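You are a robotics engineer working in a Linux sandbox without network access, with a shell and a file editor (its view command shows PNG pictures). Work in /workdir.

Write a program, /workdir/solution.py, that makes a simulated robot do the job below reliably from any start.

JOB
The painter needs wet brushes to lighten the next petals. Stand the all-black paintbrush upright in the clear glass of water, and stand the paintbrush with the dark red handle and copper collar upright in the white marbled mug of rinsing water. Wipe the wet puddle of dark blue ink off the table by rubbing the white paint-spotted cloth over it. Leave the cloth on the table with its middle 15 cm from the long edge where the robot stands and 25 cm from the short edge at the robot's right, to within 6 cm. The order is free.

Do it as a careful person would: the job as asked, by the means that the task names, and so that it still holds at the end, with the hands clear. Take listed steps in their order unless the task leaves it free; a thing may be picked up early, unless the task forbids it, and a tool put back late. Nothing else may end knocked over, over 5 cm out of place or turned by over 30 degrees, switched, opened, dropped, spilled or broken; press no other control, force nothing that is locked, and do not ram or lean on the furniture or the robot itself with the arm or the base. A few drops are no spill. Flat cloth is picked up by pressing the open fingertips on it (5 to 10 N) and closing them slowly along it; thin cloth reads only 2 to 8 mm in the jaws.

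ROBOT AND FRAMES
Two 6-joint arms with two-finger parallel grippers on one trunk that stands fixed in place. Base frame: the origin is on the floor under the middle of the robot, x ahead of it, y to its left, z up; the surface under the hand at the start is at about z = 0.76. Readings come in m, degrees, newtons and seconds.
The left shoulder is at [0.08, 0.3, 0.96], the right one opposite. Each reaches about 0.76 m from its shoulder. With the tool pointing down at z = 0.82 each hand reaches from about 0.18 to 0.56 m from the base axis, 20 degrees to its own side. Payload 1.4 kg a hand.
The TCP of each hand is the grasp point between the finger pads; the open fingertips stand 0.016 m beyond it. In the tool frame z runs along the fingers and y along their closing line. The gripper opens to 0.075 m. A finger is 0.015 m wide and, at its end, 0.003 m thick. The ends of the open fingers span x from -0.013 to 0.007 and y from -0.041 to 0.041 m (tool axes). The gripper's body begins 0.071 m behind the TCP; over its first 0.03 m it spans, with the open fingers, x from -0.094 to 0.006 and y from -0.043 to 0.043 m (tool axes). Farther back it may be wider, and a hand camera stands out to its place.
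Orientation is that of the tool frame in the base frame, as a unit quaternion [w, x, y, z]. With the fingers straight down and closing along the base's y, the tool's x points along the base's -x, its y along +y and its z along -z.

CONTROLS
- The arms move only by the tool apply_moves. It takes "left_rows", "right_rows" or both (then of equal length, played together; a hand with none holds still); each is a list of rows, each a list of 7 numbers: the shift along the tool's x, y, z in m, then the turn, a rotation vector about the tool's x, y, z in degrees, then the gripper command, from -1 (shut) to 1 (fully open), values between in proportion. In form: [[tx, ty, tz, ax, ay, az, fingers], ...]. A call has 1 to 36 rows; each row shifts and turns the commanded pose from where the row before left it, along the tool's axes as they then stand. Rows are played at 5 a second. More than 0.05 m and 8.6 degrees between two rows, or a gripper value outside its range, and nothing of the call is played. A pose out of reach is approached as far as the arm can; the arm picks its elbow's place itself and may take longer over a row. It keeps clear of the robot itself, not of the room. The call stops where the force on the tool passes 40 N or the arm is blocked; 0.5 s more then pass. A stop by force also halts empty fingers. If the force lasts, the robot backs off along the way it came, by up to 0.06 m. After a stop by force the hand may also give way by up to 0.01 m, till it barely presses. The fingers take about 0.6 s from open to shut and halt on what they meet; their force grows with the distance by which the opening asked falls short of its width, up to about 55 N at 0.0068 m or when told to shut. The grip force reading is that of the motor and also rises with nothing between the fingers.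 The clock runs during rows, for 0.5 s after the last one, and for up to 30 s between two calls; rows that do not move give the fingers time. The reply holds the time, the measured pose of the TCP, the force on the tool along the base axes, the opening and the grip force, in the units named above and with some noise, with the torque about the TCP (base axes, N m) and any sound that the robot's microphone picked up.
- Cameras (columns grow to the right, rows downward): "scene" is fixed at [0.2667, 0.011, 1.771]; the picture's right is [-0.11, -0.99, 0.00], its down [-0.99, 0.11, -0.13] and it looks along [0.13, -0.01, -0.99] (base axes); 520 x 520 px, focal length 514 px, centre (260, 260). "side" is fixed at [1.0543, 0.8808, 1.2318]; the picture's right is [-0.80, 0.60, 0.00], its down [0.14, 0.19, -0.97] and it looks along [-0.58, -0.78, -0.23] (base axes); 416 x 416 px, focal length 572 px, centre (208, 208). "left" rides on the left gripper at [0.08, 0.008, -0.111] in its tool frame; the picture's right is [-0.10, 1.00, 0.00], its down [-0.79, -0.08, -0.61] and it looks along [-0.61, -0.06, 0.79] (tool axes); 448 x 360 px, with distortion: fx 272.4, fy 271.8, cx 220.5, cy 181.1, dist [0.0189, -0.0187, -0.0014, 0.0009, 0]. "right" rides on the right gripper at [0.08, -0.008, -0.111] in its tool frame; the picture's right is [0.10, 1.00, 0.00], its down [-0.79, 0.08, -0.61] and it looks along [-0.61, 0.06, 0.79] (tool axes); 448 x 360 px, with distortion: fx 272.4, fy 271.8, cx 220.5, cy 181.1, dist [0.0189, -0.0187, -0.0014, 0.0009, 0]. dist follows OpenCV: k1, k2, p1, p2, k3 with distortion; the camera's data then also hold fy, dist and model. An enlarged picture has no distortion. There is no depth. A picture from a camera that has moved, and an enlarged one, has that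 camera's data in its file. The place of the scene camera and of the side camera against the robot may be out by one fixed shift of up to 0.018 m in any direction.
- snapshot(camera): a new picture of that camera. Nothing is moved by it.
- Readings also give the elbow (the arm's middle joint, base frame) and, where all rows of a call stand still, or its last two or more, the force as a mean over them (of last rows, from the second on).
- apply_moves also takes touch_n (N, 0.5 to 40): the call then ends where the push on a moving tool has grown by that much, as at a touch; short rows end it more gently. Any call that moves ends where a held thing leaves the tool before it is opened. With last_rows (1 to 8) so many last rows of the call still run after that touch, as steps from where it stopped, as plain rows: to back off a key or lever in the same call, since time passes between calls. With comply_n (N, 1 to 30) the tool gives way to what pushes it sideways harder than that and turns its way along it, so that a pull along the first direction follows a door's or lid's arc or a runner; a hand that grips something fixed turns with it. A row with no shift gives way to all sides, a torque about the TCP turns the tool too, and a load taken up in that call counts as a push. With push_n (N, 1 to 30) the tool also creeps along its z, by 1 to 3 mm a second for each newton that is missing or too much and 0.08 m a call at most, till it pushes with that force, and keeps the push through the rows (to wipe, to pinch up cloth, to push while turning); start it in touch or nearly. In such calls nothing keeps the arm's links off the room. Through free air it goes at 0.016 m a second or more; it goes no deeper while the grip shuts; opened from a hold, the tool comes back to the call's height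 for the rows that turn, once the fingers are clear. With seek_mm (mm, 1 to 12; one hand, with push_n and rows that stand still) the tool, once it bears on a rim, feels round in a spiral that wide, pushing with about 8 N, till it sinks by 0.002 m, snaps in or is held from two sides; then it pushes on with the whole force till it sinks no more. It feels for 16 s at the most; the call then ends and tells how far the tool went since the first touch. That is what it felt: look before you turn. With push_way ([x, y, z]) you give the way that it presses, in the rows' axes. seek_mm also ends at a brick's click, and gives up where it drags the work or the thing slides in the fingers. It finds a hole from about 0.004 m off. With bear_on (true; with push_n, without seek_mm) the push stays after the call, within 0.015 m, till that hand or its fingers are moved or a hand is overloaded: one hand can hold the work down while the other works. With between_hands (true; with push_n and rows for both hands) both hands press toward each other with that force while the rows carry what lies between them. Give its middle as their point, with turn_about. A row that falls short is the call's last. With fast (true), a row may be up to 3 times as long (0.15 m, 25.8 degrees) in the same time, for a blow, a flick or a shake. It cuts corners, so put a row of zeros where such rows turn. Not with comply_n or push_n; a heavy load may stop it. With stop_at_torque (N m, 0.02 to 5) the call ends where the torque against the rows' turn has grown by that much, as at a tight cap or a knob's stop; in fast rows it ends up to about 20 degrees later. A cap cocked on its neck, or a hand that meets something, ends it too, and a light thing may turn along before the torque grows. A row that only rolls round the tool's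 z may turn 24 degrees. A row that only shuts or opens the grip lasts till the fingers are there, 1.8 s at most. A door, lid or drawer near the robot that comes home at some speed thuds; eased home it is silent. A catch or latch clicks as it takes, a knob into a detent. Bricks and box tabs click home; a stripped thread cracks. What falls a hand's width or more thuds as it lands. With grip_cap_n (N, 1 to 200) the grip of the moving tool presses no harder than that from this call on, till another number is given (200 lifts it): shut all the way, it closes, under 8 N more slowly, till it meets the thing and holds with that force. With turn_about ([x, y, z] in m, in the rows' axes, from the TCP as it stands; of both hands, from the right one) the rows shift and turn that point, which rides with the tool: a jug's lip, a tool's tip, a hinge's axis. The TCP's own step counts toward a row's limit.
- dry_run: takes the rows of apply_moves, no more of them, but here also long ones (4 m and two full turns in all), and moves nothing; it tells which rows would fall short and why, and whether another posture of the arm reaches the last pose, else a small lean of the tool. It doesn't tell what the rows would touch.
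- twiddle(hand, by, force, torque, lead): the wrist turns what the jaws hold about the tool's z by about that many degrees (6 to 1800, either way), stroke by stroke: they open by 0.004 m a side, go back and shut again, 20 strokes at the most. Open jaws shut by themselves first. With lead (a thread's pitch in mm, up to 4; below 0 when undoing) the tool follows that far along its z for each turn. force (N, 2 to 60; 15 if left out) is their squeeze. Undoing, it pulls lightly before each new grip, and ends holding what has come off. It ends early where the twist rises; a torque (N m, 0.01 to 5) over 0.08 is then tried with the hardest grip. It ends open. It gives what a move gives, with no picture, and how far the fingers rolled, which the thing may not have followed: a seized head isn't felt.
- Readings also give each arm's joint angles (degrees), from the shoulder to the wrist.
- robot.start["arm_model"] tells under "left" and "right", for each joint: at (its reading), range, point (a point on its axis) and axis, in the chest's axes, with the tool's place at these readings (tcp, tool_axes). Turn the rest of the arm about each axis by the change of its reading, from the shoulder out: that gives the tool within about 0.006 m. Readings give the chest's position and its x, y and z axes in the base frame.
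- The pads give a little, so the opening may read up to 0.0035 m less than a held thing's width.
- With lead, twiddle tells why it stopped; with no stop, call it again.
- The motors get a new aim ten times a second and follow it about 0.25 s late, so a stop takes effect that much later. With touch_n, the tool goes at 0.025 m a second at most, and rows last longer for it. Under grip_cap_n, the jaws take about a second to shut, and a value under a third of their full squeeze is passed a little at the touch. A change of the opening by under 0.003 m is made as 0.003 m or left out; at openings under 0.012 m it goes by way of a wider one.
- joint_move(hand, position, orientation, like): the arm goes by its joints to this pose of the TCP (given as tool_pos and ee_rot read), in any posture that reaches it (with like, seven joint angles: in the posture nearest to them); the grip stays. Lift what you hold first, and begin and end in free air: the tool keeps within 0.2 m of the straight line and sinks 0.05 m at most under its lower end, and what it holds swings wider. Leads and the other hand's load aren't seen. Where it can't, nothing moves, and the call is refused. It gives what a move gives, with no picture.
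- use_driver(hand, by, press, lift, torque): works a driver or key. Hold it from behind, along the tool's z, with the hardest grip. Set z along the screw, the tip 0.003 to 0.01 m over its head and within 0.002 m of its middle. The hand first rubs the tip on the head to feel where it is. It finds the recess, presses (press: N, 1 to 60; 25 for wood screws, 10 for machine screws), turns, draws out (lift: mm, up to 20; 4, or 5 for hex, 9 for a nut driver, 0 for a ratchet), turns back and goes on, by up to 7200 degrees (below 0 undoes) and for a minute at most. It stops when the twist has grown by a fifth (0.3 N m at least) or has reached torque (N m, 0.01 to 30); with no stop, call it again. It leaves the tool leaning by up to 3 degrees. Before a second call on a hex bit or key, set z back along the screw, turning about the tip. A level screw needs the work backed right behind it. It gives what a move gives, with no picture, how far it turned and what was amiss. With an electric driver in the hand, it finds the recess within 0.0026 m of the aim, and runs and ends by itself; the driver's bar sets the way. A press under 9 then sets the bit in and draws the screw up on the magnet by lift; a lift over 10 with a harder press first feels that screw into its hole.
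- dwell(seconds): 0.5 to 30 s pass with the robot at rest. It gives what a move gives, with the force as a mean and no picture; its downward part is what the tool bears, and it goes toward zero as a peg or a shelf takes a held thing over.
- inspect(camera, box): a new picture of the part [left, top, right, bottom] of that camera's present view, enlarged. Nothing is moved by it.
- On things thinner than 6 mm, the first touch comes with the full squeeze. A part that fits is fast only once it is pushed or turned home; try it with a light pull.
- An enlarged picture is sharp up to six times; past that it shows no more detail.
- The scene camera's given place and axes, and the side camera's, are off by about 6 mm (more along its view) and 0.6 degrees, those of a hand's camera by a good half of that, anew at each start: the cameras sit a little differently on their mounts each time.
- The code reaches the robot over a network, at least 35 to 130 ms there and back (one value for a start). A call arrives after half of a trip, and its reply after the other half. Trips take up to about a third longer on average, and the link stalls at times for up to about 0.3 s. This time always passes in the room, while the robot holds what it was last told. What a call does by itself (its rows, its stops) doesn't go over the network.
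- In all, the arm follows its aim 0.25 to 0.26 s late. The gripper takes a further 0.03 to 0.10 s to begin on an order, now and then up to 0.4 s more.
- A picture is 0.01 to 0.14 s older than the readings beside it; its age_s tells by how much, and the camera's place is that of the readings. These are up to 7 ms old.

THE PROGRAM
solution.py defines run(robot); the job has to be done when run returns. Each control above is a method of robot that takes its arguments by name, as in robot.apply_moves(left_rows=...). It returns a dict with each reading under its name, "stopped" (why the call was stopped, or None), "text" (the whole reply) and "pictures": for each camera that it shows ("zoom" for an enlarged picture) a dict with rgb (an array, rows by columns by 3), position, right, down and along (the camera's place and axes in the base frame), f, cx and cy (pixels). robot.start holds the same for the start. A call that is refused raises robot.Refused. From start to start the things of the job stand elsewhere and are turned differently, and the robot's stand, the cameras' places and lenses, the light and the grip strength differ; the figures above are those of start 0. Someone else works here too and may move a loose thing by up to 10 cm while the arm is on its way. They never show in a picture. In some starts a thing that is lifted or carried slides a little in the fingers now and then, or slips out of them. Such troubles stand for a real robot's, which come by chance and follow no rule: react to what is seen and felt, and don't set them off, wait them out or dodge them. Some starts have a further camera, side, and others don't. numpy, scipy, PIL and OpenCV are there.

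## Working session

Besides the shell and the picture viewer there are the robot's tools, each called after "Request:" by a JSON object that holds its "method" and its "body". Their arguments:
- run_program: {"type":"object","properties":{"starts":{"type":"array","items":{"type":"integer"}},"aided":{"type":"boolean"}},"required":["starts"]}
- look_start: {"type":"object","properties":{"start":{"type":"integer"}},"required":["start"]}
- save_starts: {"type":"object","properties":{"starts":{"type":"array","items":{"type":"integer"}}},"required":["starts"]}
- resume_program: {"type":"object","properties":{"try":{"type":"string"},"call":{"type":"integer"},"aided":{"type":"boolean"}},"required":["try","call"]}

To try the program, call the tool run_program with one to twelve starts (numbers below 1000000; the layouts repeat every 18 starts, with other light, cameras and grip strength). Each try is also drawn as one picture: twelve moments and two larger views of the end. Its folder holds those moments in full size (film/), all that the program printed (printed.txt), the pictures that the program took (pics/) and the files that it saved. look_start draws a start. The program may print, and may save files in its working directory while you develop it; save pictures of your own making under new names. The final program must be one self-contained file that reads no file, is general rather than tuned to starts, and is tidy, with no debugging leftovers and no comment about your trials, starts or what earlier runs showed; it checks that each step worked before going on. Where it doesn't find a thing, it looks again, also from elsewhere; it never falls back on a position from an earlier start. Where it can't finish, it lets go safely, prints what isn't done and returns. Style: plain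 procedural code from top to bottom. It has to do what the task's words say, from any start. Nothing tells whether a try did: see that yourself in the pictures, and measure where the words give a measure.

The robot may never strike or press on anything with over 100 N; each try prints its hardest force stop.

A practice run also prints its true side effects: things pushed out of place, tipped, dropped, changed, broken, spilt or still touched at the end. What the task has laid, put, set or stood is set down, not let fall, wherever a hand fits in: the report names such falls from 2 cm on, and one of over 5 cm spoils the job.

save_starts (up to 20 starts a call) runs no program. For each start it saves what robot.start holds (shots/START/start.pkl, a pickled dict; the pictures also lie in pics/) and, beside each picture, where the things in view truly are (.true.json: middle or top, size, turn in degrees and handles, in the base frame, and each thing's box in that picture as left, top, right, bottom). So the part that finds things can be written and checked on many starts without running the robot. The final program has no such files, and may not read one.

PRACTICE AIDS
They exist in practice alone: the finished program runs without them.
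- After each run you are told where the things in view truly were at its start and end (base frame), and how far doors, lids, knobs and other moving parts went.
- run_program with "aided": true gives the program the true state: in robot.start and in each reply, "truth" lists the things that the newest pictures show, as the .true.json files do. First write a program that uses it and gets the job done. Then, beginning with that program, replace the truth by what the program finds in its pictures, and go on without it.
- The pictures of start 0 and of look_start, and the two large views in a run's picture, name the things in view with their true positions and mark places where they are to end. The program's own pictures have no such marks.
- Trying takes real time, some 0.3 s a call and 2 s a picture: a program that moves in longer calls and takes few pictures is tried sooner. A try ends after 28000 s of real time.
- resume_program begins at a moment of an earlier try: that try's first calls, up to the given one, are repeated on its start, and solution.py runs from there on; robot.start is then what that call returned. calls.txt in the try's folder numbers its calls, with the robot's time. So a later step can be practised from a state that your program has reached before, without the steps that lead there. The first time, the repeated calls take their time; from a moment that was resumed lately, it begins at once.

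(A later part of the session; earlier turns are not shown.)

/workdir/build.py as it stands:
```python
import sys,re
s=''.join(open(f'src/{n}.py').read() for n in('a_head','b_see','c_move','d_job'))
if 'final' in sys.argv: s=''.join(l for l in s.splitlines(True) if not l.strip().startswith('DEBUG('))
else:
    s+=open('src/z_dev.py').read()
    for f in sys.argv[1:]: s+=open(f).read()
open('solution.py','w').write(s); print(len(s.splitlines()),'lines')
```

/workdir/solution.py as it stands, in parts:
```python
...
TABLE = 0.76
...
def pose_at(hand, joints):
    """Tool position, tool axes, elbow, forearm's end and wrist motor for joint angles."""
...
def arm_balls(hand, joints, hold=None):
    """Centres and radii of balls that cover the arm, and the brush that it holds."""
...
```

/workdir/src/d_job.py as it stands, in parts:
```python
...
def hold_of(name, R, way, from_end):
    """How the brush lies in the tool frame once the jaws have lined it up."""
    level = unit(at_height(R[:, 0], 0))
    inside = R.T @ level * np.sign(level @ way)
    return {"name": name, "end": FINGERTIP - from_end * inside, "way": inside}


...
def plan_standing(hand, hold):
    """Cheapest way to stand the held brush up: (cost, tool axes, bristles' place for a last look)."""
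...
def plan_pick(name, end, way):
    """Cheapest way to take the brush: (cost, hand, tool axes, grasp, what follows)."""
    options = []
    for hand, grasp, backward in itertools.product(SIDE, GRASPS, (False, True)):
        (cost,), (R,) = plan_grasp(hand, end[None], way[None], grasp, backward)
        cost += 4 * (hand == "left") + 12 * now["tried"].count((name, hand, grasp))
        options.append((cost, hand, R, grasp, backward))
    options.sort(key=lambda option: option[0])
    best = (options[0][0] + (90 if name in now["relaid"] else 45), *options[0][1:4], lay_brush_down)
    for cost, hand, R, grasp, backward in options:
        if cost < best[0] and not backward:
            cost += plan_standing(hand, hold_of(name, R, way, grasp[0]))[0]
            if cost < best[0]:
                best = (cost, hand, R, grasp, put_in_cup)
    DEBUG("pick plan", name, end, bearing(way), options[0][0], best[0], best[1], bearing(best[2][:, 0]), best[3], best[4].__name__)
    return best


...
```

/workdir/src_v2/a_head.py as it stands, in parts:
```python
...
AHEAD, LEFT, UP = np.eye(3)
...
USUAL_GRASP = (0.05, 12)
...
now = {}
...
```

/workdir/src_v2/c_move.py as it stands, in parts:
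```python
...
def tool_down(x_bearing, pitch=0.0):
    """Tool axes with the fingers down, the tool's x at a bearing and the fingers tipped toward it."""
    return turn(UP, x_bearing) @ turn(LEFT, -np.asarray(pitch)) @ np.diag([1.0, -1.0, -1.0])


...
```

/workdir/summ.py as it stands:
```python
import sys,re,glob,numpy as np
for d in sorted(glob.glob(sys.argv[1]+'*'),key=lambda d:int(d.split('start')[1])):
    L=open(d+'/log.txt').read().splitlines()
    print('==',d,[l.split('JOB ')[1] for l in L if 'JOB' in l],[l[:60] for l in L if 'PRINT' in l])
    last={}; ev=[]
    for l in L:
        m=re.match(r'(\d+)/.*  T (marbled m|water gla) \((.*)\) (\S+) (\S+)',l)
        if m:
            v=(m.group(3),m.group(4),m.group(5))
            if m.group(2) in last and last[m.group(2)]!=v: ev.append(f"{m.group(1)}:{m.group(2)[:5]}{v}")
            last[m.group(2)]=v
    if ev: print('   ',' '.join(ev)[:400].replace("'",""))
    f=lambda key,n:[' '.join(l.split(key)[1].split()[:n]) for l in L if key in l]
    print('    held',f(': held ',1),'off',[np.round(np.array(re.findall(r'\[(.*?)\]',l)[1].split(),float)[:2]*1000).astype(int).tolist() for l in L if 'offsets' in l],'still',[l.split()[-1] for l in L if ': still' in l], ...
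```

Request:
{"method": "run_program", "body": {"starts": [110094,263993,192867,24,42,23], "aided": true}}

```text
start 110094: the program ran to its end; ended at 168 s after 104 calls; force stops 0; side effects: none; picture: runs/035_start110094/film.png
truly, at the start (base frame, m): black round brush middle [0.276, 0.12, 0.764], turned -90.0 degrees; water glass middle [0.603, -0.114, 0.806], turned -146.0 degrees; dark red round brush middle [0.321, 0.05, 0.764], turned -90.0 degrees; marbled mug middle [0.543, 0.094, 0.807], turned -152.0 degrees; blotting cloth middle [0.313, -0.222, 0.763], its own corners [[0.221, -0.143, 0.763], [0.234, -0.31, 0.763], [0.4, -0.299, 0.766], [0.388, -0.133, 0.763]], 100% lying open; white table top [0.675, 0.3, 0.76], turned -90.0 degrees; burnt sienna paint pan middle [0.501, 0.288, 0.766], turned -101.0 degrees; blue grey paint pan middle [0.494, 0.25, 0.766], turned -101.0 degrees; sap green paint pan middle [0.508, 0.326, 0.766], turned -101.0 degrees; lamp black paint pan middle [0.487, 0.212, 0.766], turned -101.0 degrees; folding palette middle [0.524, 0.303, 0.766], turned -101.0 degrees; turquoise paint pan middle [0.516, 0.364, 0.766], turned -101.0 degrees; scarlet paint pan middle [0.54, 0.281, 0.766], turned -101.0 degrees; rose paint pan middle [0.532, 0.243, 0.766], turned -101.0 degrees; orange paint pan middle [0.547, 0.319, 0.766], turned -101.0 degrees; violet paint pan middle [0.525, 0.205, 0.766], turned -101.0 degrees
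truly, at the end (base frame, m): black round brush middle [0.632, -0.092, 0.859], turned 136.0 degrees; water glass middle [0.603, -0.114, 0.806], turned -146.0 degrees; dark red round brush middle [0.585, 0.1, 0.853], turned 115.0 degrees; marbled mug middle [0.543, 0.094, 0.807], turned -152.0 degrees; blotting cloth middle [0.313, -0.222, 0.763], its own corners [[0.221, -0.143, 0.763], [0.234, -0.31, 0.763], [0.4, -0.299, 0.766], [0.388, -0.133, 0.763]], 100% lying open; white table top [0.675, 0.3, 0.76], turned -90.0 degrees; ultramarine paint pan middle [0.523, 0.401, 0.766], turned -101.0 degrees; turquoise paint pan middle [0.516, 0.364, 0.766], turned -101.0 degrees; sap green paint pan middle [0.508, 0.326, 0.766], turned -101.0 degrees; lemon yellow paint pan middle [0.561, 0.394, 0.766], turned -101.0 degrees; yellow ochre paint pan middle [0.554, 0.356, 0.766], turned -101.0 degrees; burnt sienna paint pan middle [0.501, 0.288, 0.766], turned -101.0 degrees
truly, parts that move: brush tuft turns from 0 (shut) to 75 (open) degrees: -0 at the start, -0 to -0 on the way, -0 at the end; brush tuft turns from 0 (shut) to 75 (open) degrees: 0 at the start, 0 to 0 on the way, 0 at the end; brush tuft turns from 0 (shut) to 75 (open) degrees: -0 at the start, -0 to -0 on the way, -0 at the end; brush tuft turns from 0 (shut) to 75 (open) degrees: 0 at the start, 0 to 0 on the way, 0 at the end; brush tuft turns from 0 (shut) to 75 (open) degrees: 0 at the start, 0 to 0 on the way, 0 at the end; brush tuft turns from 0 (shut) to 75 (open) degrees: -0 at the start, -0 to -0 on the way, -0 at the end; palette lid turns from 0 (shut) to 180 (open) degrees: 180 at the start, 180 to 180 on the way, 180 at the end; brush tuft turns from 0 (shut) to 75 (open) degrees: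 -0.1 at the start, -0.1 to -0.1 on the way, -0.1 at the end

start 263993: the program ran to its end; ended at 178 s after 112 calls; force stops 0; side effects: none; picture: runs/035_start263993/film.png
truly, at the start (base frame, m): black round brush middle [0.276, 0.07, 0.764], turned -90.0 degrees; water glass middle [0.51, -0.159, 0.806], turned -172.0 degrees; dark red round brush middle [0.321, 0.0, 0.764], turned -90.0 degrees; marbled mug middle [0.493, 0.022, 0.807], turned 112.0 degrees; blotting cloth middle [0.313, -0.272, 0.763], its own corners [[0.221, -0.193, 0.763], [0.234, -0.36, 0.763], [0.4, -0.349, 0.766], [0.388, -0.183, 0.763]], 100% lying open; white table top [0.675, 0.25, 0.76], turned -90.0 degrees; sap green paint pan middle [0.508, 0.276, 0.766], turned -101.0 degrees; turquoise paint pan middle [0.516, 0.314, 0.766], turned -101.0 degrees; burnt sienna paint pan middle [0.501, 0.238, 0.766], turned -101.0 degrees; ultramarine paint pan middle [0.523, 0.351, 0.766], turned -101.0 degrees; folding palette middle [0.524, 0.253, 0.766], turned -101.0 degrees; blue grey paint pan middle [0.494, 0.2, 0.766], turned -101.0 degrees; orange paint pan middle [0.547, 0.269, 0.766], turned -101.0 degrees; yellow ochre paint pan middle [0.554, 0.306, 0.766], turned -101.0 degrees; scarlet paint pan middle [0.54, 0.231, 0.766], turned -101.0 degrees; lamp black paint pan middle [0.487, 0.162, 0.766], turned -101.0 degrees
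truly, at the end (base frame, m): black round brush middle [0.52, -0.124, 0.859], turned 163.0 degrees; water glass middle [0.51, -0.159, 0.806], turned -172.0 degrees; dark red round brush middle [0.522, 0.023, 0.853], turned 118.0 degrees; marbled mug middle [0.493, 0.022, 0.807], turned 112.0 degrees; blotting cloth middle [0.313, -0.272, 0.763], its own corners [[0.221, -0.193, 0.763], [0.234, -0.36, 0.763], [0.4, -0.349, 0.766], [0.388, -0.183, 0.763]], 100% lying open; white table top [0.675, 0.25, 0.76], turned -90.0 degrees; eraser middle [0.53, 0.52, 0.766], turned -20.0 degrees
truly, parts that move: brush tuft turns from 0 (shut) to 75 (open) degrees: 0 at the start, 0 to 0 on the way, 0 at the end; brush tuft turns from 0 (shut) to 75 (open) degrees: 0 at the start, 0 to 0 on the way, 0 at the end; brush tuft turns from 0 (shut) to 75 (open) degrees: -0 at the start, -0 to -0 on the way, -0 at the end; brush tuft turns from 0 (shut) to 75 (open) degrees: 0 at the start, 0 to 0 on the way, 0 at the end; brush tuft turns from 0 (shut) to 75 (open) degrees: 0.1 at the start, 0.1 to 0.1 on the way, 0.1 at the end; brush tuft turns from 0 (shut) to 75 (open) degrees: -0 at the start, -0 to -0 on the way, -0 at the end; brush tuft turns from 0 (shut) to 75 (open) degrees: -0 at the start, -0 to -0 on the way, -0 at the end; palette lid turns from 0 (shut) to 180 (open) degrees: 180 at the start, 180 to 180 on the way, 180 at the end

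start 192867: the program ran to its end; ended at 163 s after 102 calls; force stops 0; side effects: none; picture: runs/035_start192867/film.png
truly, at the start (base frame, m): black round brush middle [0.276, 0.07, 0.764], turned -90.0 degrees; water glass middle [0.523, -0.243, 0.806], turned 90.0 degrees; dark red round brush middle [0.321, 0.0, 0.764], turned -90.0 degrees; marbled mug middle [0.483, 0.067, 0.807], turned -173.0 degrees; blotting cloth middle [0.313, -0.272, 0.763], its own corners [[0.221, -0.193, 0.763], [0.234, -0.36, 0.763], [0.4, -0.349, 0.766], [0.388, -0.183, 0.763]], 100% lying open; white table top [0.675, 0.25, 0.76], turned -90.0 degrees; sap green paint pan middle [0.508, 0.276, 0.766], turned -101.0 degrees; turquoise paint pan middle [0.516, 0.314, 0.766], turned -101.0 degrees; burnt sienna paint pan middle [0.501, 0.238, 0.766], turned -101.0 degrees; ultramarine paint pan middle [0.523, 0.351, 0.766], turned -101.0 degrees; folding palette middle [0.524, 0.253, 0.766], turned -101.0 degrees; blue grey paint pan middle [0.494, 0.2, 0.766], turned -101.0 degrees; orange paint pan middle [0.547, 0.269, 0.766], turned -101.0 degrees; yellow ochre paint pan middle [0.554, 0.306, 0.766], turned -101.0 degrees; scarlet paint pan middle [0.54, 0.231, 0.766], turned -101.0 degrees; lamp black paint pan middle [0.487, 0.162, 0.766], turned -101.0 degrees
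truly, at the end (base frame, m): black round brush middle [0.547, -0.216, 0.859], turned 138.0 degrees; water glass middle [0.523, -0.243, 0.806], turned 90.0 degrees; dark red round brush middle [0.517, 0.091, 0.853], turned 147.0 degrees; marbled mug middle [0.483, 0.067, 0.807], turned -173.0 degrees; blotting cloth middle [0.313, -0.272, 0.763], its own corners [[0.221, -0.193, 0.763], [0.234, -0.36, 0.763], [0.4, -0.349, 0.766], [0.388, -0.183, 0.763]], 100% lying open; white table top [0.675, 0.25, 0.76], turned -90.0 degrees; eraser middle [0.53, 0.52, 0.766], turned -20.0 degrees; ultramarine paint pan middle [0.523, 0.351, 0.766], turned -101.0 degrees
truly, parts that move: brush tuft turns from 0 (shut) to 75 (open) degrees: 0 at the start, 0 to 0 on the way, 0 at the end; brush tuft turns from 0 (shut) to 75 (open) degrees: -0 at the start, -0 to -0 on the way, -0 at the end; brush tuft turns from 0 (shut) to 75 (open) degrees: -0 at the start, -0 to -0 on the way, -0 at the end; brush tuft turns from 0 (shut) to 75 (open) degrees: -0 at the start, -0 to -0 on the way, -0 at the end; brush tuft turns from 0 (shut) to 75 (open) degrees: 0 at the start, 0 to 0 on the way, 0 at the end; palette lid turns from 0 (shut) to 180 (open) degrees: 180 at the start, 180 to 180 on the way, 180 at the end; brush tuft turns from 0 (shut) to 75 (open) degrees: 0 at the start, 0 to 0 on the way, 0 at the end; brush tuft turns from 0 (shut) to 75 (open) degrees: -0 at the start, -0 to 1.3 on the way, -0 at the end

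start 24: the program ran to its end; ended at 172 s after 106 calls; force stops 0; side effects: none; picture: runs/035_start24/film.png
truly, at the start (base frame, m): black round brush middle [0.276, 0.12, 0.764], turned -90.0 degrees; water glass middle [0.603, -0.114, 0.806], turned -146.0 degrees; dark red round brush middle [0.321, 0.05, 0.764], turned -90.0 degrees; marbled mug middle [0.543, 0.094, 0.807], turned -152.0 degrees; blotting cloth middle [0.313, -0.222, 0.763], its own corners [[0.221, -0.143, 0.763], [0.234, -0.31, 0.763], [0.4, -0.299, 0.766], [0.388, -0.133, 0.763]], 100% lying open; white table top [0.675, 0.3, 0.76], turned -90.0 degrees; burnt sienna paint pan middle [0.501, 0.288, 0.766], turned -101.0 degrees; blue grey paint pan middle [0.494, 0.25, 0.766], turned -101.0 degrees; sap green paint pan middle [0.508, 0.326, 0.766], turned -101.0 degrees; lamp black paint pan middle [0.487, 0.212, 0.766], turned -101.0 degrees; folding palette middle [0.524, 0.303, 0.766], turned -101.0 degrees; turquoise paint pan middle [0.516, 0.364, 0.766], turned -101.0 degrees; scarlet paint pan middle [0.54, 0.281, 0.766], turned -101.0 degrees; rose paint pan middle [0.532, 0.243, 0.766], turned -101.0 degrees; orange paint pan middle [0.547, 0.319, 0.766], turned -101.0 degrees; violet paint pan middle [0.525, 0.205, 0.766], turned -101.0 degrees
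truly, at the end (base frame, m): black round brush middle [0.633, -0.093, 0.858], turned 136.0 degrees; water glass middle [0.603, -0.114, 0.806], turned -146.0 degrees; dark red round brush middle [0.582, 0.114, 0.853], turned 141.0 degrees; marbled mug middle [0.543, 0.094, 0.807], turned -152.0 degrees; blotting cloth middle [0.313, -0.222, 0.763], its own corners [[0.221, -0.143, 0.763], [0.234, -0.31, 0.763], [0.4, -0.299, 0.766], [0.388, -0.133, 0.763]], 100% lying open; white table top [0.675, 0.3, 0.76], turned -90.0 degrees; ultramarine paint pan middle [0.523, 0.401, 0.766], turned -101.0 degrees; turquoise paint pan middle [0.516, 0.364, 0.766], turned -101.0 degrees; sap green paint pan middle [0.508, 0.326, 0.766], turned -101.0 degrees; lemon yellow paint pan middle [0.561, 0.394, 0.766], turned -101.0 degrees; yellow ochre paint pan middle [0.554, 0.356, 0.766], turned -101.0 degrees; burnt sienna paint pan middle [0.501, 0.288, 0.766], turned -101.0 degrees
truly, parts that move: brush tuft turns from 0 (shut) to 75 (open) degrees: -0 at the start, -0 to 18.4 on the way, 1.3 at the end; brush tuft turns from 0 (shut) to 75 (open) degrees: 0 at the start, 0 to 0 on the way, 0 at the end; brush tuft turns from 0 (shut) to 75 (open) degrees: -0 at the start, -0 to -0 on the way, -0 at the end; brush tuft turns from 0 (shut) to 75 (open) degrees: 0 at the start, 0 to 0 on the way, 0 at the end; brush tuft turns from 0 (shut) to 75 (open) degrees: 0 at the start, 0 to 0 on the way, 0 at the end; brush tuft turns from 0 (shut) to 75 (open) degrees: -0 at the start, -0 to -0 on the way, -0 at the end; brush tuft turns from 0 (shut) to 75 (open) degrees: -0 at the start, -0 to -0 on the way, -0 at the end; brush tuft turns from 0 (shut) to 75 (open) degrees: -0.1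 at the start, -0.1 to -0.1 on the way, -0.1 at the end

start 42: the program ran to its end; ended at 179 s after 116 calls; force stops 0; side effects: none; picture: runs/035_start42/film.png
truly, at the start (base frame, m): black round brush middle [0.276, 0.12, 0.764], turned -90.0 degrees; water glass middle [0.603, -0.114, 0.806], turned -146.0 degrees; dark red round brush middle [0.321, 0.05, 0.764], turned -90.0 degrees; marbled mug middle [0.543, 0.094, 0.807], turned -152.0 degrees; blotting cloth middle [0.313, -0.222, 0.763], its own corners [[0.221, -0.143, 0.763], [0.234, -0.31, 0.763], [0.4, -0.299, 0.766], [0.388, -0.133, 0.763]], 100% lying open; white table top [0.675, 0.3, 0.76], turned -90.0 degrees; burnt sienna paint pan middle [0.501, 0.288, 0.766], turned -101.0 degrees; blue grey paint pan middle [0.494, 0.25, 0.766], turned -101.0 degrees; sap green paint pan middle [0.508, 0.326, 0.766], turned -101.0 degrees; lamp black paint pan middle [0.487, 0.212, 0.766], turned -101.0 degrees; folding palette middle [0.524, 0.303, 0.766], turned -101.0 degrees; turquoise paint pan middle [0.516, 0.364, 0.766], turned -101.0 degrees; scarlet paint pan middle [0.54, 0.281, 0.766], turned -101.0 degrees; rose paint pan middle [0.532, 0.243, 0.766], turned -101.0 degrees; orange paint pan middle [0.547, 0.319, 0.766], turned -101.0 degrees; violet paint pan middle [0.525, 0.205, 0.766], turned -101.0 degrees
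truly, at the end (base frame, m): black round brush middle [0.632, -0.092, 0.859], turned 136.0 degrees; water glass middle [0.603, -0.114, 0.806], turned -146.0 degrees; dark red round brush middle [0.584, 0.107, 0.853], turned 121.0 degrees; marbled mug middle [0.543, 0.094, 0.807], turned -152.0 degrees; blotting cloth middle [0.313, -0.222, 0.763], its own corners [[0.221, -0.143, 0.763], [0.234, -0.31, 0.763], [0.4, -0.299, 0.766], [0.388, -0.133, 0.763]], 100% lying open; white table top [0.675, 0.3, 0.76], turned -90.0 degrees; ultramarine paint pan middle [0.523, 0.401, 0.766], turned -101.0 degrees; turquoise paint pan middle [0.516, 0.364, 0.766], turned -101.0 degrees; sap green paint pan middle [0.508, 0.326, 0.766], turned -101.0 degrees; lemon yellow paint pan middle [0.561, 0.394, 0.766], turned -101.0 degrees; yellow ochre paint pan middle [0.554, 0.356, 0.766], turned -101.0 degrees; burnt sienna paint pan middle [0.501, 0.288, 0.766], turned -101.0 degrees
truly, parts that move: brush tuft turns from 0 (shut) to 75 (open) degrees: -0 at the start, -0.1 to 16.9 on the way, 0.8 at the end; brush tuft turns from 0 (shut) to 75 (open) degrees: 0 at the start, 0 to 0 on the way, 0 at the end; brush tuft turns from 0 (shut) to 75 (open) degrees: -0 at the start, -0 to -0 on the way, -0 at the end; brush tuft turns from 0 (shut) to 75 (open) degrees: -0 at the start, -0 to -0 on the way, -0 at the end; brush tuft turns from 0 (shut) to 75 (open) degrees: -0 at the start, -0 to -0 on the way, -0 at the end; brush tuft turns from 0 (shut) to 75 (open) degrees: -0 at the start, -0 to -0 on the way, -0 at the end; palette lid turns from 0 (shut) to 180 (open) degrees: 180 at the start, 180 to 180 on the way, 180 at the end; brush tuft turns from 0 (shut) to 75 (open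) degrees: -0 at the start, -0 to -0 on the way, -0 at the end

start 23: the program ran to its end; ended at 167 s after 96 calls; force stops 0; side effects: none; picture: runs/035_start23/film.png
truly, at the start (base frame, m): black round brush middle [0.276, 0.07, 0.764], turned -90.0 degrees; water glass middle [0.51, -0.159, 0.806], turned -172.0 degrees; dark red round brush middle [0.321, 0.0, 0.764], turned -90.0 degrees; marbled mug middle [0.493, 0.022, 0.807], turned 112.0 degrees; blotting cloth middle [0.313, -0.272, 0.763], its own corners [[0.221, -0.193, 0.763], [0.234, -0.36, 0.763], [0.4, -0.349, 0.766], [0.388, -0.183, 0.763]], 100% lying open; white table top [0.675, 0.25, 0.76], turned -90.0 degrees; sap green paint pan middle [0.508, 0.276, 0.766], turned -101.0 degrees; turquoise paint pan middle [0.516, 0.314, 0.766], turned -101.0 degrees; burnt sienna paint pan middle [0.501, 0.238, 0.766], turned -101.0 degrees; ultramarine paint pan middle [0.523, 0.351, 0.766], turned -101.0 degrees; blue grey paint pan middle [0.494, 0.2, 0.766], turned -101.0 degrees; folding palette middle [0.524, 0.253, 0.766], turned -101.0 degrees; orange paint pan middle [0.547, 0.269, 0.766], turned -101.0 degrees; yellow ochre paint pan middle [0.554, 0.306, 0.766], turned -101.0 degrees; scarlet paint pan middle [0.54, 0.231, 0.766], turned -101.0 degrees; lamp black paint pan middle [0.487, 0.162, 0.766], turned -101.0 degrees
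truly, at the end (base frame, m): black round brush middle [0.546, -0.162, 0.859], turned -117.0 degrees; water glass middle [0.51, -0.159, 0.806], turned -172.0 degrees; dark red round brush middle [0.523, 0.018, 0.849], turned 111.0 degrees; marbled mug middle [0.493, 0.022, 0.807], turned 112.0 degrees; blotting cloth middle [0.313, -0.272, 0.763], its own corners [[0.221, -0.193, 0.763], [0.234, -0.36, 0.763], [0.4, -0.349, 0.766], [0.388, -0.183, 0.763]], 100% lying open; white table top [0.675, 0.25, 0.76], turned -90.0 degrees; eraser middle [0.53, 0.52, 0.766], turned -20.0 degrees
truly, parts that move: brush tuft turns from 0 (shut) to 75 (open) degrees: 0 at the start, 0 to 0 on the way, 0 at the end; brush tuft turns from 0 (shut) to 75 (open) degrees: -0 at the start, -0 to -0 on the way, -0 at the end; brush tuft turns from 0 (shut) to 75 (open) degrees: 0 at the start, 0 to 0 on the way, 0 at the end; brush tuft turns from 0 (shut) to 75 (open) degrees: 0 at the start, 0 to 0 on the way, 0 at the end; brush tuft turns from 0 (shut) to 75 (open) degrees: 0 at the start, 0 to 0 on the way, 0 at the end; brush tuft turns from 0 (shut) to 75 (open) degrees: -0 at the start, -31.8 to -0 on the way, -13.2 at the end; palette lid turns from 0 (shut) to 180 (open) degrees: 180 at the start, 180 to 180 on the way, 180 at the end
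```

```bash
cd /workdir && for d in runs/035_*; do echo == $d; grep -v "  T " $d/log.txt | grep "pick plan\|from_end\|hold {\|14 (push_n)\|16 (push_n\|offsets" | sed 's/way:.*//' | cut -c1-130; done; python3 summ.py runs/035 2>&1 | tail -30 | cut -c1-220
```

```text
== runs/035_start110094
19/33.2: pick plan red [0.231 0.05165 0.764] 0.5 3.83 22 right -5.5 (0.05 0) put_in_cup
22/46.4: from_end 0.05
24/47.6: from_end 0.05
26/48.4:   . r 14 (push_n) [0.284 0.0494 0.779] (-0.4 0.3 5.7) 0.038 [63 40 0 98 42 90 -112] 
28/57.5: hold {name:red end:[-0.05315 -1.75e-20 0.0125] 
32/67.0: offsets [-0.005435 0.003936 0] [-0.006034 0.004452 0]
40/73.9:   . r 16 (push_n push_way) [0.572 0.0926 0.895] (0.8 0.2 4.3) 0.0049 [36 50 0 95 -48 88 6] 
61/99.4: pick plan black [0.181 0.122 0.764] 0 7 36.4 right -6 (0.065 -12) put_in_cup
64/115.2: from_end 0.083
66/116.4: from_end 0.089
68/117.2:   . r 14 (push_n) [0.265 0.121 0.782] (1.4 1.7 5.6) 0.0369 [65 54 0 70 60 78 -110] 
70/125.6: hold {name:black end:[-0.09148 -9.174e-19 0.03131] 
73/133.0: offsets [-0.008439 0.003111 0] [-0.008682 0.004992 0]
81/139.2:   . r 16 (push_n push_way) [0.612 -0.121 0.875] (-1 0.9 5) 0.008 [7 53 0 107 -73 48 0] 
== runs/035_start192867
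19/33.7: pick plan red [0.224 0.01 0.764] 0 0.144 30 right -9 (0.05 0) put_in_cup
22/47.1: from_end 0.056
24/48.4: from_end 0.056
26/49.2:   . r 14 (push_n) [0.286 0.0046 0.776] (-1.2 -0.5 5.3) 0.038 [60 34 0 109 37 90 -112] 
28/58.0: hold {name:red end:[-0.06207 3.971e-19 0.0125] 
32/65.6: offsets [-0.0003837 0.007063 0] [-0.0009134 0.01193 0]
39/72.3:   . r 16 (push_n push_way) [0.503 0.0704 0.889] (1 -0.6 4.2) 0.0053 [34 40 0 113 -55 69 -4] 
60/95.4: pick plan black [0.174 0.081 0.764] 0 7.29 45.4 right -9 (0.08 -12) put_in_cup
63/111.0: from_end 0.086
65/112.2: from_end 0.086
67/113.7:   . r 14 (push_n) [0.269 0.0777 0.778] (0.8 -1.1 5.1) 0.0369 [62 46 0 86 52 79 -109] 
69/122.4: hold {name:black end:[-0.08987 -3.256e-19 0.03097] 
72/130.2: offsets [0.003706 0.0126 0] [0.006371 0.01851 0]
80/136.5:   . r 16 (push_n push_way) [0.508 -0.254 0.871] (-4 2 5.4) 0.008 [-14 44 0 131 -88 23 0] 
== runs/035_start23
19/33.6: pick plan red [0.228 -0.004649 0.764] 1 0.0533 30 right -8 (0.05 0) put_in_cup
22/47.6: from_end 0.05
24/48.9: from_end 0.05
26/49.8:   . r 14 (push_n) [0.293 -0.009 0.776] (-1.1 -1.2 4.8) 0.0381 [57 33 0 112 35 90 -114] 
28/58.7: hold {name:red end:[-0.052 -1.152e-18 0.0125] 
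32/68.5: offsets [0.008839 -0.003854 0] [0.007244 -0.0106 1.11e-16]
39/75.7:   . r 16 (push_n push_way) [0.495 0.0077 0.882] (-1.2 -1.7 5.7) 0.0051 [35 36 0 128 -68 90 7] 
57/96.8: pick plan black [0.177 0.06667 0.764] 0.5 5.27 49.3 right -8.5 (0.08 -12) put_in_cup
60/112.7: from_end 0.08
62/114.0: from_end 0.08
64/115.0:   . r 14 (push_n) [0.278 0.0646 0.778] (1.8 1.4 4.8) 0.037 [60 45 0 88 52 79 -112] 
66/123.7: hold {name:black end:[-0.08032 7.962e-19 0.02894] 
70/135.2: offsets [0.004137 -0.02098 0] [0.00229 -0.02347 -1.11e-16]
76/140.9:   . r 16 (push_n push_way) [0.501 -0.137 0.864] (0.1 -0.7 3.4) 0.0078 [39 46 0 125 -81 157 0] 
== runs/035_start24
19/34.2: pick plan red [0.232 0.046 0.764] 0 2.66 20.5 right -6 (0.05 0) put_in_cup
22/48.2: from_end 0.05
24/49.8: from_end 0.05
26/50.7:   . r 14 (push_n) [0.288 0.0594 0.779] (-0.4 0.8 6.2) 0.0381 [63 42 0 95 44 90 -111] 
28/59.7: hold {name:red end:[-0.05413 -3.985e-19 0.0125] 
31/68.1: offsets [-0.0001757 -0.006964 0] [-0.0002586 -0.005833 0]
38/75.1:   . r 16 (push_n push_way) [0.57 0.0976 0.888] (-1.9 -0.2 4.4) 0.005 [29 55 0 83 -38 51 -1] 
59/98.8: pick plan black [0.183 0.118 0.764] -0.5 7 33.9 right -6.5 (0.065 -12) put_in_cup
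62/114.8: from_end 0.08
64/116.5: from_end 0.083
66/118.0:   . r 14 (push_n) [0.264 0.13 0.782] (1.1 1.4 5.3) 0.0369 [66 56 0 67 61 79 -108] 
68/127.0: hold {name:black end:[-0.08649 4.596e-19 0.03025] 
71/134.5: offsets [-0.0009371 -0.007315 0] [-0.001143 -0.008037 -1.11e-16]
79/141.4:   . r 16 (push_n push_way) [0.609 -0.119 0.877] (-2.9 0.2 3.4) 0.0081 [7 52 0 109 -74 49 0] 
== runs/035_start263993
23/45.2: pick plan red [0.224 -0.003409 0.764] 1.5 0.009726 33 right -7.5 (0.05 0) put_in_cup
26/58.7: from_end 0.05
28/60.0: from_end 0.05
30/60.8:   . r 14 (push_n) [0.294 -0.0083 0.776] (-1.4 -0.6 5.2) 0.038 [57 33 0 112 35 90 -115] 
32/69.8: hold {name:red end:[-0.05273 5.142e-19 0.0125] 
36/79.5: offsets [0.01054 -0.003268 0] [0.01128 -0.00372 1.11e-16]
43/86.2:   . r 16 (push_n push_way) [0.496 0.0047 0.884] (0.6 -0.9 2.7) 0.005 [28 36 0 126 -65 69 3] 
64/108.3: pick plan black [0.175 0.06921 0.764] 0.5 5.56 49.1 right -8.5 (0.08 -12) put_in_cup
67/124.4: from_end 0.08
69/125.6: from_end 0.08
71/127.1:   . r 14 (push_n) [0.276 0.0623 0.778] (1.2 0 6) 0.037 [60 44 0 89 51 79 -112] 
73/135.8: hold {name:black end:[-0.08013 7.942e-19 0.02889] 
77/143.9: offsets [0.0133 -0.004992 0] [0.01402 -0.003618 0]
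85/150.4:   . r 16 (push_n push_way) [0.495 -0.165 0.866] (-0.5 1.2 3.3) 0.0079 [-2 45 0 131 -87 26 0] 
== runs/035_start42
19/34.2: pick plan red [0.23 0.053 0.764] 0 3.66 22.2 right -6 (0.05 0) put_in_cup
22/47.6: from_end 0.05
25/49.8: from_end 0.05
27/50.8:   . r 14 (push_n) [0.286 0.0498 0.779] (-1.9 0.5 4.2) 0.0381 [63 40 0 98 42 90 -111] 
29/60.0: hold {name:red end:[-0.05329 -3.919e-19 0.0125] 
33/69.7: offsets [-0.002806 0.001958 0] [-0.003128 0.002251 0]
41/77.9:   . r 16 (push_n push_way) [0.57 0.0986 0.891] (-0.3 -0.8 3.9) 0.0048 [32 52 0 91 -46 68 3] 
64/102.3: pick plan black [0.181 0.123 0.764] 0.5 7 38.6 right -5.5 (0.065 -12) put_in_cup
67/118.5: from_end 0.083
71/121.6: from_end 0.089
73/122.6:   . r 14 (push_n) [0.266 0.125 0.782] (1.5 2 4.9) 0.0378 [65 54 0 70 58 78 -110] 
75/131.4: hold {name:black end:[-0.09184 -3.257e-19 0.03138] 
79/139.9: offsets [-0.005746 0.0008327 0] [-0.005948 0.006075 0]
87/147.3:   . r 16 (push_n push_way) [0.611 -0.121 0.874] (-1.8 0.5 4.4) 0.008 [7 53 0 108 -74 48 0] 
== runs/035_start23 ['puddle', 'cloth_place', 'red', 'black'] []
    74:water(0.51 -0.159 0.806, -171, 0) 79:water(0.51 -0.159 0.806, -172, 0)
    held ['0.823', '0.843'] off [[7, -11], [2, -23]] still ['1.03', '0.955', '1.36', '0.955'] pinch [] st ['0.999', '1', '0.999'] plan ['30', '49.3']
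== runs/035_start24 ['puddle', 'cloth_place', 'red', 'black'] []
    held ['0.915', '0.889'] off [[0, -6], [-1, -8]] still ['0.896', '0.721', '1.04', '1.03'] pinch [] st ['0.986', '1', '0.986'] plan ['20.5', '33.9']
== runs/035_start42 ['puddle', 'cloth_place', 'red', 'black'] []
    held ['0.911', '0.906'] off [[-3, 2], [-6, 6]] still ['0.996', '0.778', '0.98', '1.08'] pinch [] st ['0.996', '1', '0.997'] plan ['22.2', '38.6']
== runs/035_start110094 ['puddle', 'cloth_place', 'red', 'black'] []
    held ['0.895', '0.9'] off [[-6, 4], [-9, 5]] still ['0.955', '0.797', '1.05', '1.14'] pinch [] st ['0.999', '1', '0.999'] plan ['22', '36.4']
== runs/035_start192867 ['puddle', 'cloth_place', 'red', 'black'] []
    held ['0.881', '0.857'] off [[-1, 12], [6, 19]] still ['0.982', '0.689', '1.05', '1.01'] pinch [] st ['0.999', '1', '0.999'] plan ['30', '45.4']
== runs/035_start263993 ['puddle', 'cloth_place', 'red', 'black'] []
    82:water(0.51 -0.159 0.806, -171, 0) 88:water(0.51 -0.159 0.806, -172, 0)
    held ['0.872', '0.888'] off [[11, -4], [14, -4]] still ['0.989', '0.965', '1.09', '1.02'] pinch [] st ['0.997', '1', '0.997'] plan ['33', '49.1']
```

```bash
cd /workdir && cat > tmp/gap.py <<'E'
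import sys,re,glob; sys.path.insert(0,'.')
from solution import *
for f in sorted(sum((glob.glob(f'runs/{n}_*/log.txt') for n in sys.argv[1:]),[])):
    s=''
    for l in open(f):
        if '16 (push_n push_way)' in l:
            hand='right' if '. r' in l else 'left'
            j=np.delete(np.array(re.findall(r'\[([^\]]*)\]',l)[1].split(),float),2); c,r=arm_balls(hand,j); g=c[:,2]-r-TABLE
            P,R=pose_at(hand,j)[:2]
            s+=f" | z {P[2]:.3f} table gap {g.min():.3f} ball {g.argmin()} wrist {j[3]:.0f}"
    print(f.split('/')[1].ljust(18),s)
E
python3 tmp/gap.py 035 029 019; grep -v "T dark\|T marb\|T blot" runs/035_start23/log.txt | sed -n '/^72\//,/^88\//p' | cut -c1-130
```

```text
019_start13         | z 0.901 table gap 0.076 ball 10 wrist -35 | z 0.885 table gap 0.018 ball 10 wrist -56
019_start14         | z 0.901 table gap 0.072 ball 10 wrist -16 | z 0.916 table gap 0.046 ball 10 wrist -51
019_start15         | z 0.900 table gap 0.049 ball 10 wrist -56 | z 0.877 table gap 0.010 ball 10 wrist -86
019_start271828     | z 0.898 table gap 0.072 ball 10 wrist -13 | z 0.912 table gap 0.071 ball 10 wrist -27
019_start577215     | z 0.907 table gap 0.074 ball 10 wrist -28 | z 0.902 table gap 0.035 ball 10 wrist -76
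019_start999983     | z 0.909 table gap 0.073 ball 10 wrist -19 | z 0.918 table gap 0.072 ball 10 wrist -21
029_start2          | z 0.903 table gap 0.081 ball 10 wrist -17 | z 0.895 table gap 0.055 ball 10 wrist -42
029_start271828     | z 0.896 table gap 0.077 ball 10 wrist -3 | z 0.905 table gap 0.055 ball 10 wrist -43
029_start999983     | z 0.905 table gap 0.072 ball 10 wrist -18 | z 0.907 table gap 0.054 ball 10 wrist -41
035_start110094     | z 0.891 table gap 0.041 ball 10 wrist -48 | z 0.876 table gap 0.006 ball 10 wrist -73
035_start192867     | z 0.896 table gap 0.046 ball 10 wrist -55 | z 0.874 table gap 0.007 ball 10 wrist -88
035_start23         | z 0.886 table gap 0.034 ball 10 wrist -68 | z 0.867 table gap 0.002 ball 10 wrist -81
035_start24         | z 0.891 table gap 0.042 ball 10 wrist -38 | z 0.877 table gap 0.007 ball 10 wrist -74
035_start263993     | z 0.888 table gap 0.037 ball 10 wrist -65 | z 0.865 table gap -0.001 ball 10 wrist -87
035_start42         | z 0.892 table gap 0.041 ball 10 wrist -46 | z 0.873 table gap 0.004 ball 10 wrist -74
72/136.3:   . r 9 () [0.523 -0.148 1] (-3.5 -4.6 2.1) 0.0078 [36 22 0 120 -53 155 0] 
72/136.3:   T black rou (0.529 -0.156 1.01) 99 170
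72/136.3:   T water gla (0.51 -0.159 0.806) -172 0
73/138.7:   T black rou (0.529 -0.156 1.01) 99 170
73/138.7:   T water gla (0.51 -0.159 0.806) -172 0
73/138.7: still 0.04245 4.48e+03 1.36
74/138.7:   . r 8 () [0.511 -0.141 0.913] (1.5 -0.8 3.8) 0.0078 [38 37 0 125 -72 156 0] 
74/138.7:   T black rou (0.518 -0.149 0.918) 99 170
74/138.7:   T water gla (0.51 -0.159 0.806) -171 0
75/140.9:   T black rou (0.518 -0.149 0.918) 99 170
75/140.9:   T water gla (0.51 -0.159 0.806) -171 0
75/140.9: still 0.178 3.97e+05 0.955
76/140.9:   . r 16 (push_n push_way) [0.501 -0.137 0.864] (0.1 -0.7 3.4) 0.0078 [39 46 0 125 -81 157 0] 
76/140.9:   T black rou (0.508 -0.146 0.869) 99 170
76/140.9:   T water gla (0.51 -0.159 0.806) -171 0
77/144.8:   . r 1 () [0.5 -0.137 0.864] (1.3 0.9 -3.7) 0.0078 [39 46 0 125 -81 158 0] 
77/144.8:   T black rou (0.507 -0.145 0.868) 99 169
77/144.8:   T water gla (0.51 -0.159 0.806) -171 0
78/145.6:   . r 1 () [0.501 -0.136 0.871] (1.5 0.5 -3.5) 0.0078 [39 45 0 125 -80 158 0] 
78/145.6:   T black rou (0.508 -0.144 0.875) 99 169
78/145.6:   T water gla (0.51 -0.159 0.806) -171 0
79/146.3:   . r 1 () [0.501 -0.136 0.872] (1.6 0 -3.4) 0.0167 [39 45 0 125 -79 158 0] 
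79/146.3:   T black rou (0.546 -0.162 0.859) -117 141
79/146.3:   T water gla (0.51 -0.159 0.806) -172 0
80/147.3:   . r 1 () [0.501 -0.137 0.876] (2.3 0.4 -1.8) 0.0267 [39 44 0 126 -79 158 0] 
80/147.3:   T black rou (0.546 -0.162 0.859) -117 140
80/147.3:   T water gla (0.51 -0.159 0.806) -172 0
81/148.6:   . r 1 () [0.501 -0.137 0.879] (2.1 1.5 -2.7) 0.0378 [39 43 0 126 -78 158 0] 
81/148.6:   T black rou (0.546 -0.162 0.859) -117 140
81/148.6:   T water gla (0.51 -0.159 0.806) -172 0
82/149.8:   . r 1 () [0.5 -0.137 0.883] (1.9 0.6 -2.9) 0.0527 [39 42 0 126 -77 158 0] 
82/149.8:   T black rou (0.546 -0.162 0.859) -117 140
82/149.8:   T water gla (0.51 -0.159 0.806) -172 0
83/151.1:   . r 1 () [0.501 -0.137 0.888] (1.7 0.2 -2.6) 0.0678 [39 41 0 126 -76 158 0] 
83/151.1:   T black rou (0.546 -0.162 0.859) -117 140
83/151.1:   T water gla (0.51 -0.159 0.806) -172 0
84/152.4:   . r 10 () [0.412 -0.0909 0.986] (1.3 0 -2.7) 0.0678 [54 18 0 131 -58 172 0] 
84/152.4:   T black rou (0.546 -0.162 0.859) -117 140
84/152.4:   T water gla (0.51 -0.159 0.806) -172 0
85/155.0:   T black rou (0.546 -0.162 0.859) -117 140
85/155.0:   T water gla (0.51 -0.159 0.806) -172 0
86/156.1:   . r 3 () [0.412 -0.0909 0.986] (1 -1 -2.3) 0.0678 [54 18 0 131 -58 172 0] 
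86/156.1:   T black rou (0.546 -0.162 0.859) -117 140
86/156.1:   T water gla (0.51 -0.159 0.806) -172 0
87/157.2:   . r 22 () [0.209 -0.564 0.991] (1.6 0.1 -3.7) 0.0748 [-60 10 0 91 72 90 0] 
87/157.2:   T black rou (0.546 -0.162 0.859) -117 140
87/157.2:   T water gla (0.51 -0.159 0.806) -172 0
88/162.3:   T black rou (0.546 -0.162 0.859) -117 140
```

```bash
cd /workdir && python3 - <<'E'
p='src/d_job.py'; s=open(p).read()
s=s.replace('''    best = (options[0][0] + (90 if name in now["relaid"] else 45), *options[0][1:4], lay_brush_down)
''','''    usual = hold_of(name, tool_down(0.0, USUAL_GRASP[1]), AHEAD, USUAL_GRASP[0])
    detour = plan_standing("right", usual)[0] + (70 if name in now["relaid"] else 18)
    best = (options[0][0] + detour, *options[0][1:4], lay_brush_down)
''')
open(p,'w').write(s)
E
python3 build.py; python3 test_plan.py | cut -c1-175
```

```text
1282 lines
0 red 5.79 15.3 right -12 (0.05 12) put_in_cup     ['7.4', '2.09', '30', '-35'] tilt/elbow [0, 71, 0, 62]  [0.36 0.02 0.764] -40 12.7 0.04433 [0.384] 1.1 0.1
0 bla 4.19 10.4 right -6 (0.08 12) put_in_cup      ['4.19', '1.28', '0', '-65'] tilt/elbow [0, 108, 0, 102]  [0.33 0.06 0.764] -40 10.1 0.05563 [0] 0.5 0.1
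1 red 3 14.8 right -12 (0.05 12) put_in_cup        ['7.23', '1.8', '15', '-65'] tilt/elbow [0, 66, 0, 56]  [0.39 0.1 0.764] 120 4.76 0.048 [0] 0.9 0.1
1 bla 4 11 right -6 (0.08 12) put_in_cup           ['4.79', '1.28', '60', '-90'] tilt/elbow [0, 67, 0, 60]  [0.39 0.1 0.764] 120 5.37 0.048 [0] 0.6 0.1
2 red 6 19.6 right -12 (0.05 12) put_in_cup        ['10.5', '1.8', '0', '-65'] tilt/elbow [0, 76, 0, 68]  [0.42 0.04 0.764] -30 46.4 0.02257 [0.0004354] 0.7 0.1
2 bla 1.44 3.59 right -6 (0.05 12) put_in_cup      ['0.875', '1.28', '15', '-90'] tilt/elbow [0, 83, 0, 75]  [0.42 0.04 0.764] -30 46.6 0.02257 [0.0004354] 0.2 0.1
3 red 3 16.4 right -12 (0.05 12) put_in_cup        ['8.24', '2.4', '-30', '90'] tilt/elbow [0, 56, 0, 43]  [0.33 0.14 0.764] -10 6.64 0.04264 [0] 1.0 0.1
3 bla 4 12.8 right -6 (0.08 12) put_in_cup         ['6.13', '1.8', '15', '-110'] tilt/elbow [0, 117, 0, 112]  [0.36 0.08 0.764] -30 3.6 0.06952 [0] 0.5 0.1
4 red 1.44 10.2 right -6 (0.05 12) put_in_cup      ['6.97', '1.8', '-15', '65'] tilt/elbow [0, 70, 0, 61]  [0.33 0.12 0.764] -30 19.3 0.04 [0.57] 0.6 0.1
4 bla 3.37 9.59 right 0 (0.08 12) put_in_cup       ['4.94', '1.28', '30', '-65'] tilt/elbow [0, 81, 0, 73]  [0.33 0.12 0.764] -30 18.9 0.04034 [0.57] 0.2 0.1
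5 red 0.824 23.4 right -9 (0.05 0) put_in_cup      ['9.43', '1.8', '15', '0'] tilt/elbow [0, 107, 0, 102]  [0.27 0.16 0.764] -20 12.2 0.04361 [1.55] 1.0 0.1
5 bla 4.66 25.2 right 177 (0.065 12) lay_brush_dow ['1.91e+04', '2.41e+03', '-75', '-110'] tilt/elbow [8, -35, 16, -44]  [0.33 0.02 0.764] 120 11.3 0.04173 [0.9] 0.2 0.1
6 red 3.59 25.1 right -6 (0.05 0) put_in_cup       ['10', '6.05', '-15', '-35'] tilt/elbow [0, 81, 0, 73]  [0.42 -1.11e-16 0.764] -60 8.56 0.04279 [0.124] 1.3 0.1
6 bla 7 26.6 left 180 (0.05 24) lay_brush_down     ['1.14e+05', '4.24e+03', '-75', '35'] tilt/elbow [0, -263, 0, -289]  [0.24 0.24 0.764] -20 6.49 0.04804 [860] 0.2 0.1
7 red 1.44 16.4 right -6 (0.05 12) put_in_cup      ['13.2', '1.8', '0', '-65'] tilt/elbow [0, 92, 0, 85]  [0.27 0.12 0.764] 0 22.8 0.03839 [0.495] 0.8 0.1
7 bla 3.37 9.33 right 0 (0.08 12) put_in_cup       ['4.16', '1.8', '15', '-90'] tilt/elbow [0, 69, 0, 59]  [0.27 0.18 0.764] -10 8.88 0.04397 [1.48] 0.3 0.1
8 red 3 12.8 right -9 (0.05 12) put_in_cup         ['7.75', '1.8', '-30', '35'] tilt/elbow [0, 43, 4, 47]  [0.3 0.06 0.764] -10 12.4 0.04549 [0.126] 0.7 0.1
8 bla 3.69 10.9 right -3 (0.08 12) put_in_cup      ['5.98', '1.28', '45', '-90'] tilt/elbow [0, 80, 0, 73]  [0.3 0.12 0.764] -10 4.27 0.06154 [0] 0.5 0.1
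9 red 3 12.9 right -9 (0.05 12) put_in_cup         ['7.86', '1.8', '0', '-65'] tilt/elbow [0, 68, 0, 58]  [0.42 0.06 0.764] -30 8.2 0.05839 [0] 0.6 0.1
9 bla 3.69 9.89 right -3 (0.08 12) put_in_cup      ['4.93', '1.28', '15', '-65'] tilt/elbow [0, 120, 0, 115]  [0.39 0.1 0.764] 120 5.53 0.05 [0] 0.5 0.1
10 red 6 21 right -12 (0.05 12) put_in_cup          ['9.12', '4.61', '-30', '90'] tilt/elbow [8, 48, 12, 47]  [0.42 0.06 0.764] -30 10.9 0.048 [0] 0.9 0.1
10 bla 1.44 6.14 right -6 (0.05 12) put_in_cup      ['2.9', '1.8', '30', '-90'] tilt/elbow [0, 103, 0, 98]  [0.33 0.14 0.764] -10 4.47 0.06 [0] 0.5 0.1
11 red 6 24.8 right -12 (0.05 12) put_in_cup        ['12.2', '5.33', '15', '-65'] tilt/elbow [4, 42, 8, 44]  [0.42 0.06 0.764] -30 11.1 0.04716 [0] 1.1 0.1
11 bla 1.44 4.96 right -6 (0.05 12) put_in_cup      ['2.25', '1.28', '30', '-90'] tilt/elbow [0, 46, 4, 48]  [0.33 0.12 0.764] -10 4.7 0.04754 [0.009076] 0.3 0.1
12 red 3.24 13.1 right -9 (0.05 12) put_in_cup      ['7.47', '2.4', '0', '-35'] tilt/elbow [0, 77, 0, 69]  [0.27 0.18 0.764] 0 13.2 0.036 [0.397] 0.7 0.1
12 bla 3.69 9 right -3 (0.08 12) put_in_cup         ['4.04', '1.28', '30', '-90'] tilt/elbow [0, 102, 0, 96]  [0.27 0.18 0.764] 0 19.9 0.036 [0.397] 0.6 0.1
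13 red 3.34 18.1 right -12 (0.05 12) put_in_cup     ['10.5', '1.8', '0', '-35'] tilt/elbow [0, 87, 0, 81]  [0.36 0.12 0.764] 120 8.5 0.042 [0.36] 1.3 0.1
13 bla 4.01 10.1 right -6 (0.065 0) put_in_cup      ['1.38', '1.28', '30', '-90'] tilt/elbow [0, 73, 0, 64]  [0.36 0.04 0.764] 120 9.73 0.042 [0.74] 0.5 0.1
14 red 3 15.2 right -9 (0.05 12) put_in_cup         ['7.84', '4.12', '-30', '65'] tilt/elbow [0, 61, 0, 50]  [0.27 0.18 0.764] 0 21.4 0.03 [0.397] 0.8 0.1
14 bla 3.69 9.75 right -3 (0.08 12) put_in_cup      ['4.79', '1.28', '0', '-90'] tilt/elbow [0, 86, 0, 78]  [0.27 0.18 0.764] 0 27.8 0.03 [0.397] 0.5 0.1
15 red 0.665 22.9 right -9 (0.05 0) put_in_cup      ['8.97', '1.8', '15', '-35'] tilt/elbow [0, 98, 0, 91]  [0.33 -1.11e-16 0.764] -30 10.7 0.05176 [0] 1.0 0.1
15 bla 4.66 24.7 right 177 (0.065 12) lay_brush_dow ['1.83e+04', '2.25e+03', '75', '110'] tilt/elbow [4, -35, 16, -39]  [0.36 -1.11e-16 0.764] 120 9.5 0.06591 [0.598] 0.2 0.1
16 red 3 12.3 right -9 (0.05 12) put_in_cup         ['7.3', '1.8', '15', '-35'] tilt/elbow [0, 66, 0, 56]  [0.27 0.18 0.764] 0 13.2 0.036 [0.397] 0.7 0.1
16 bla 3.69 9.5 right -3 (0.08 12) put_in_cup       ['4.54', '1.28', '30', '-90'] tilt/elbow [0, 112, 0, 107]  [0.3 0.16 0.764] -10 4.59 0.066 [0.36] 0.4 0.1
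17 red 6 16.6 right -9 (0.05 24) put_in_cup         ['5.69', '2.4', '-15', '90'] tilt/elbow [4, 52, 4, 37]  [0.33 0.06 0.764] -10 14.9 0.04163 [0.564] 0.6 0.1
17 bla 1.44 15.4 right -6 (0.05 12) put_in_cup      ['6.17', '7.83', '30', '-90'] tilt/elbow [0, 98, 0, 92]  [0.33 0.14 0.764] -10 4.44 0.05154 [0] 0.6 0.1
```

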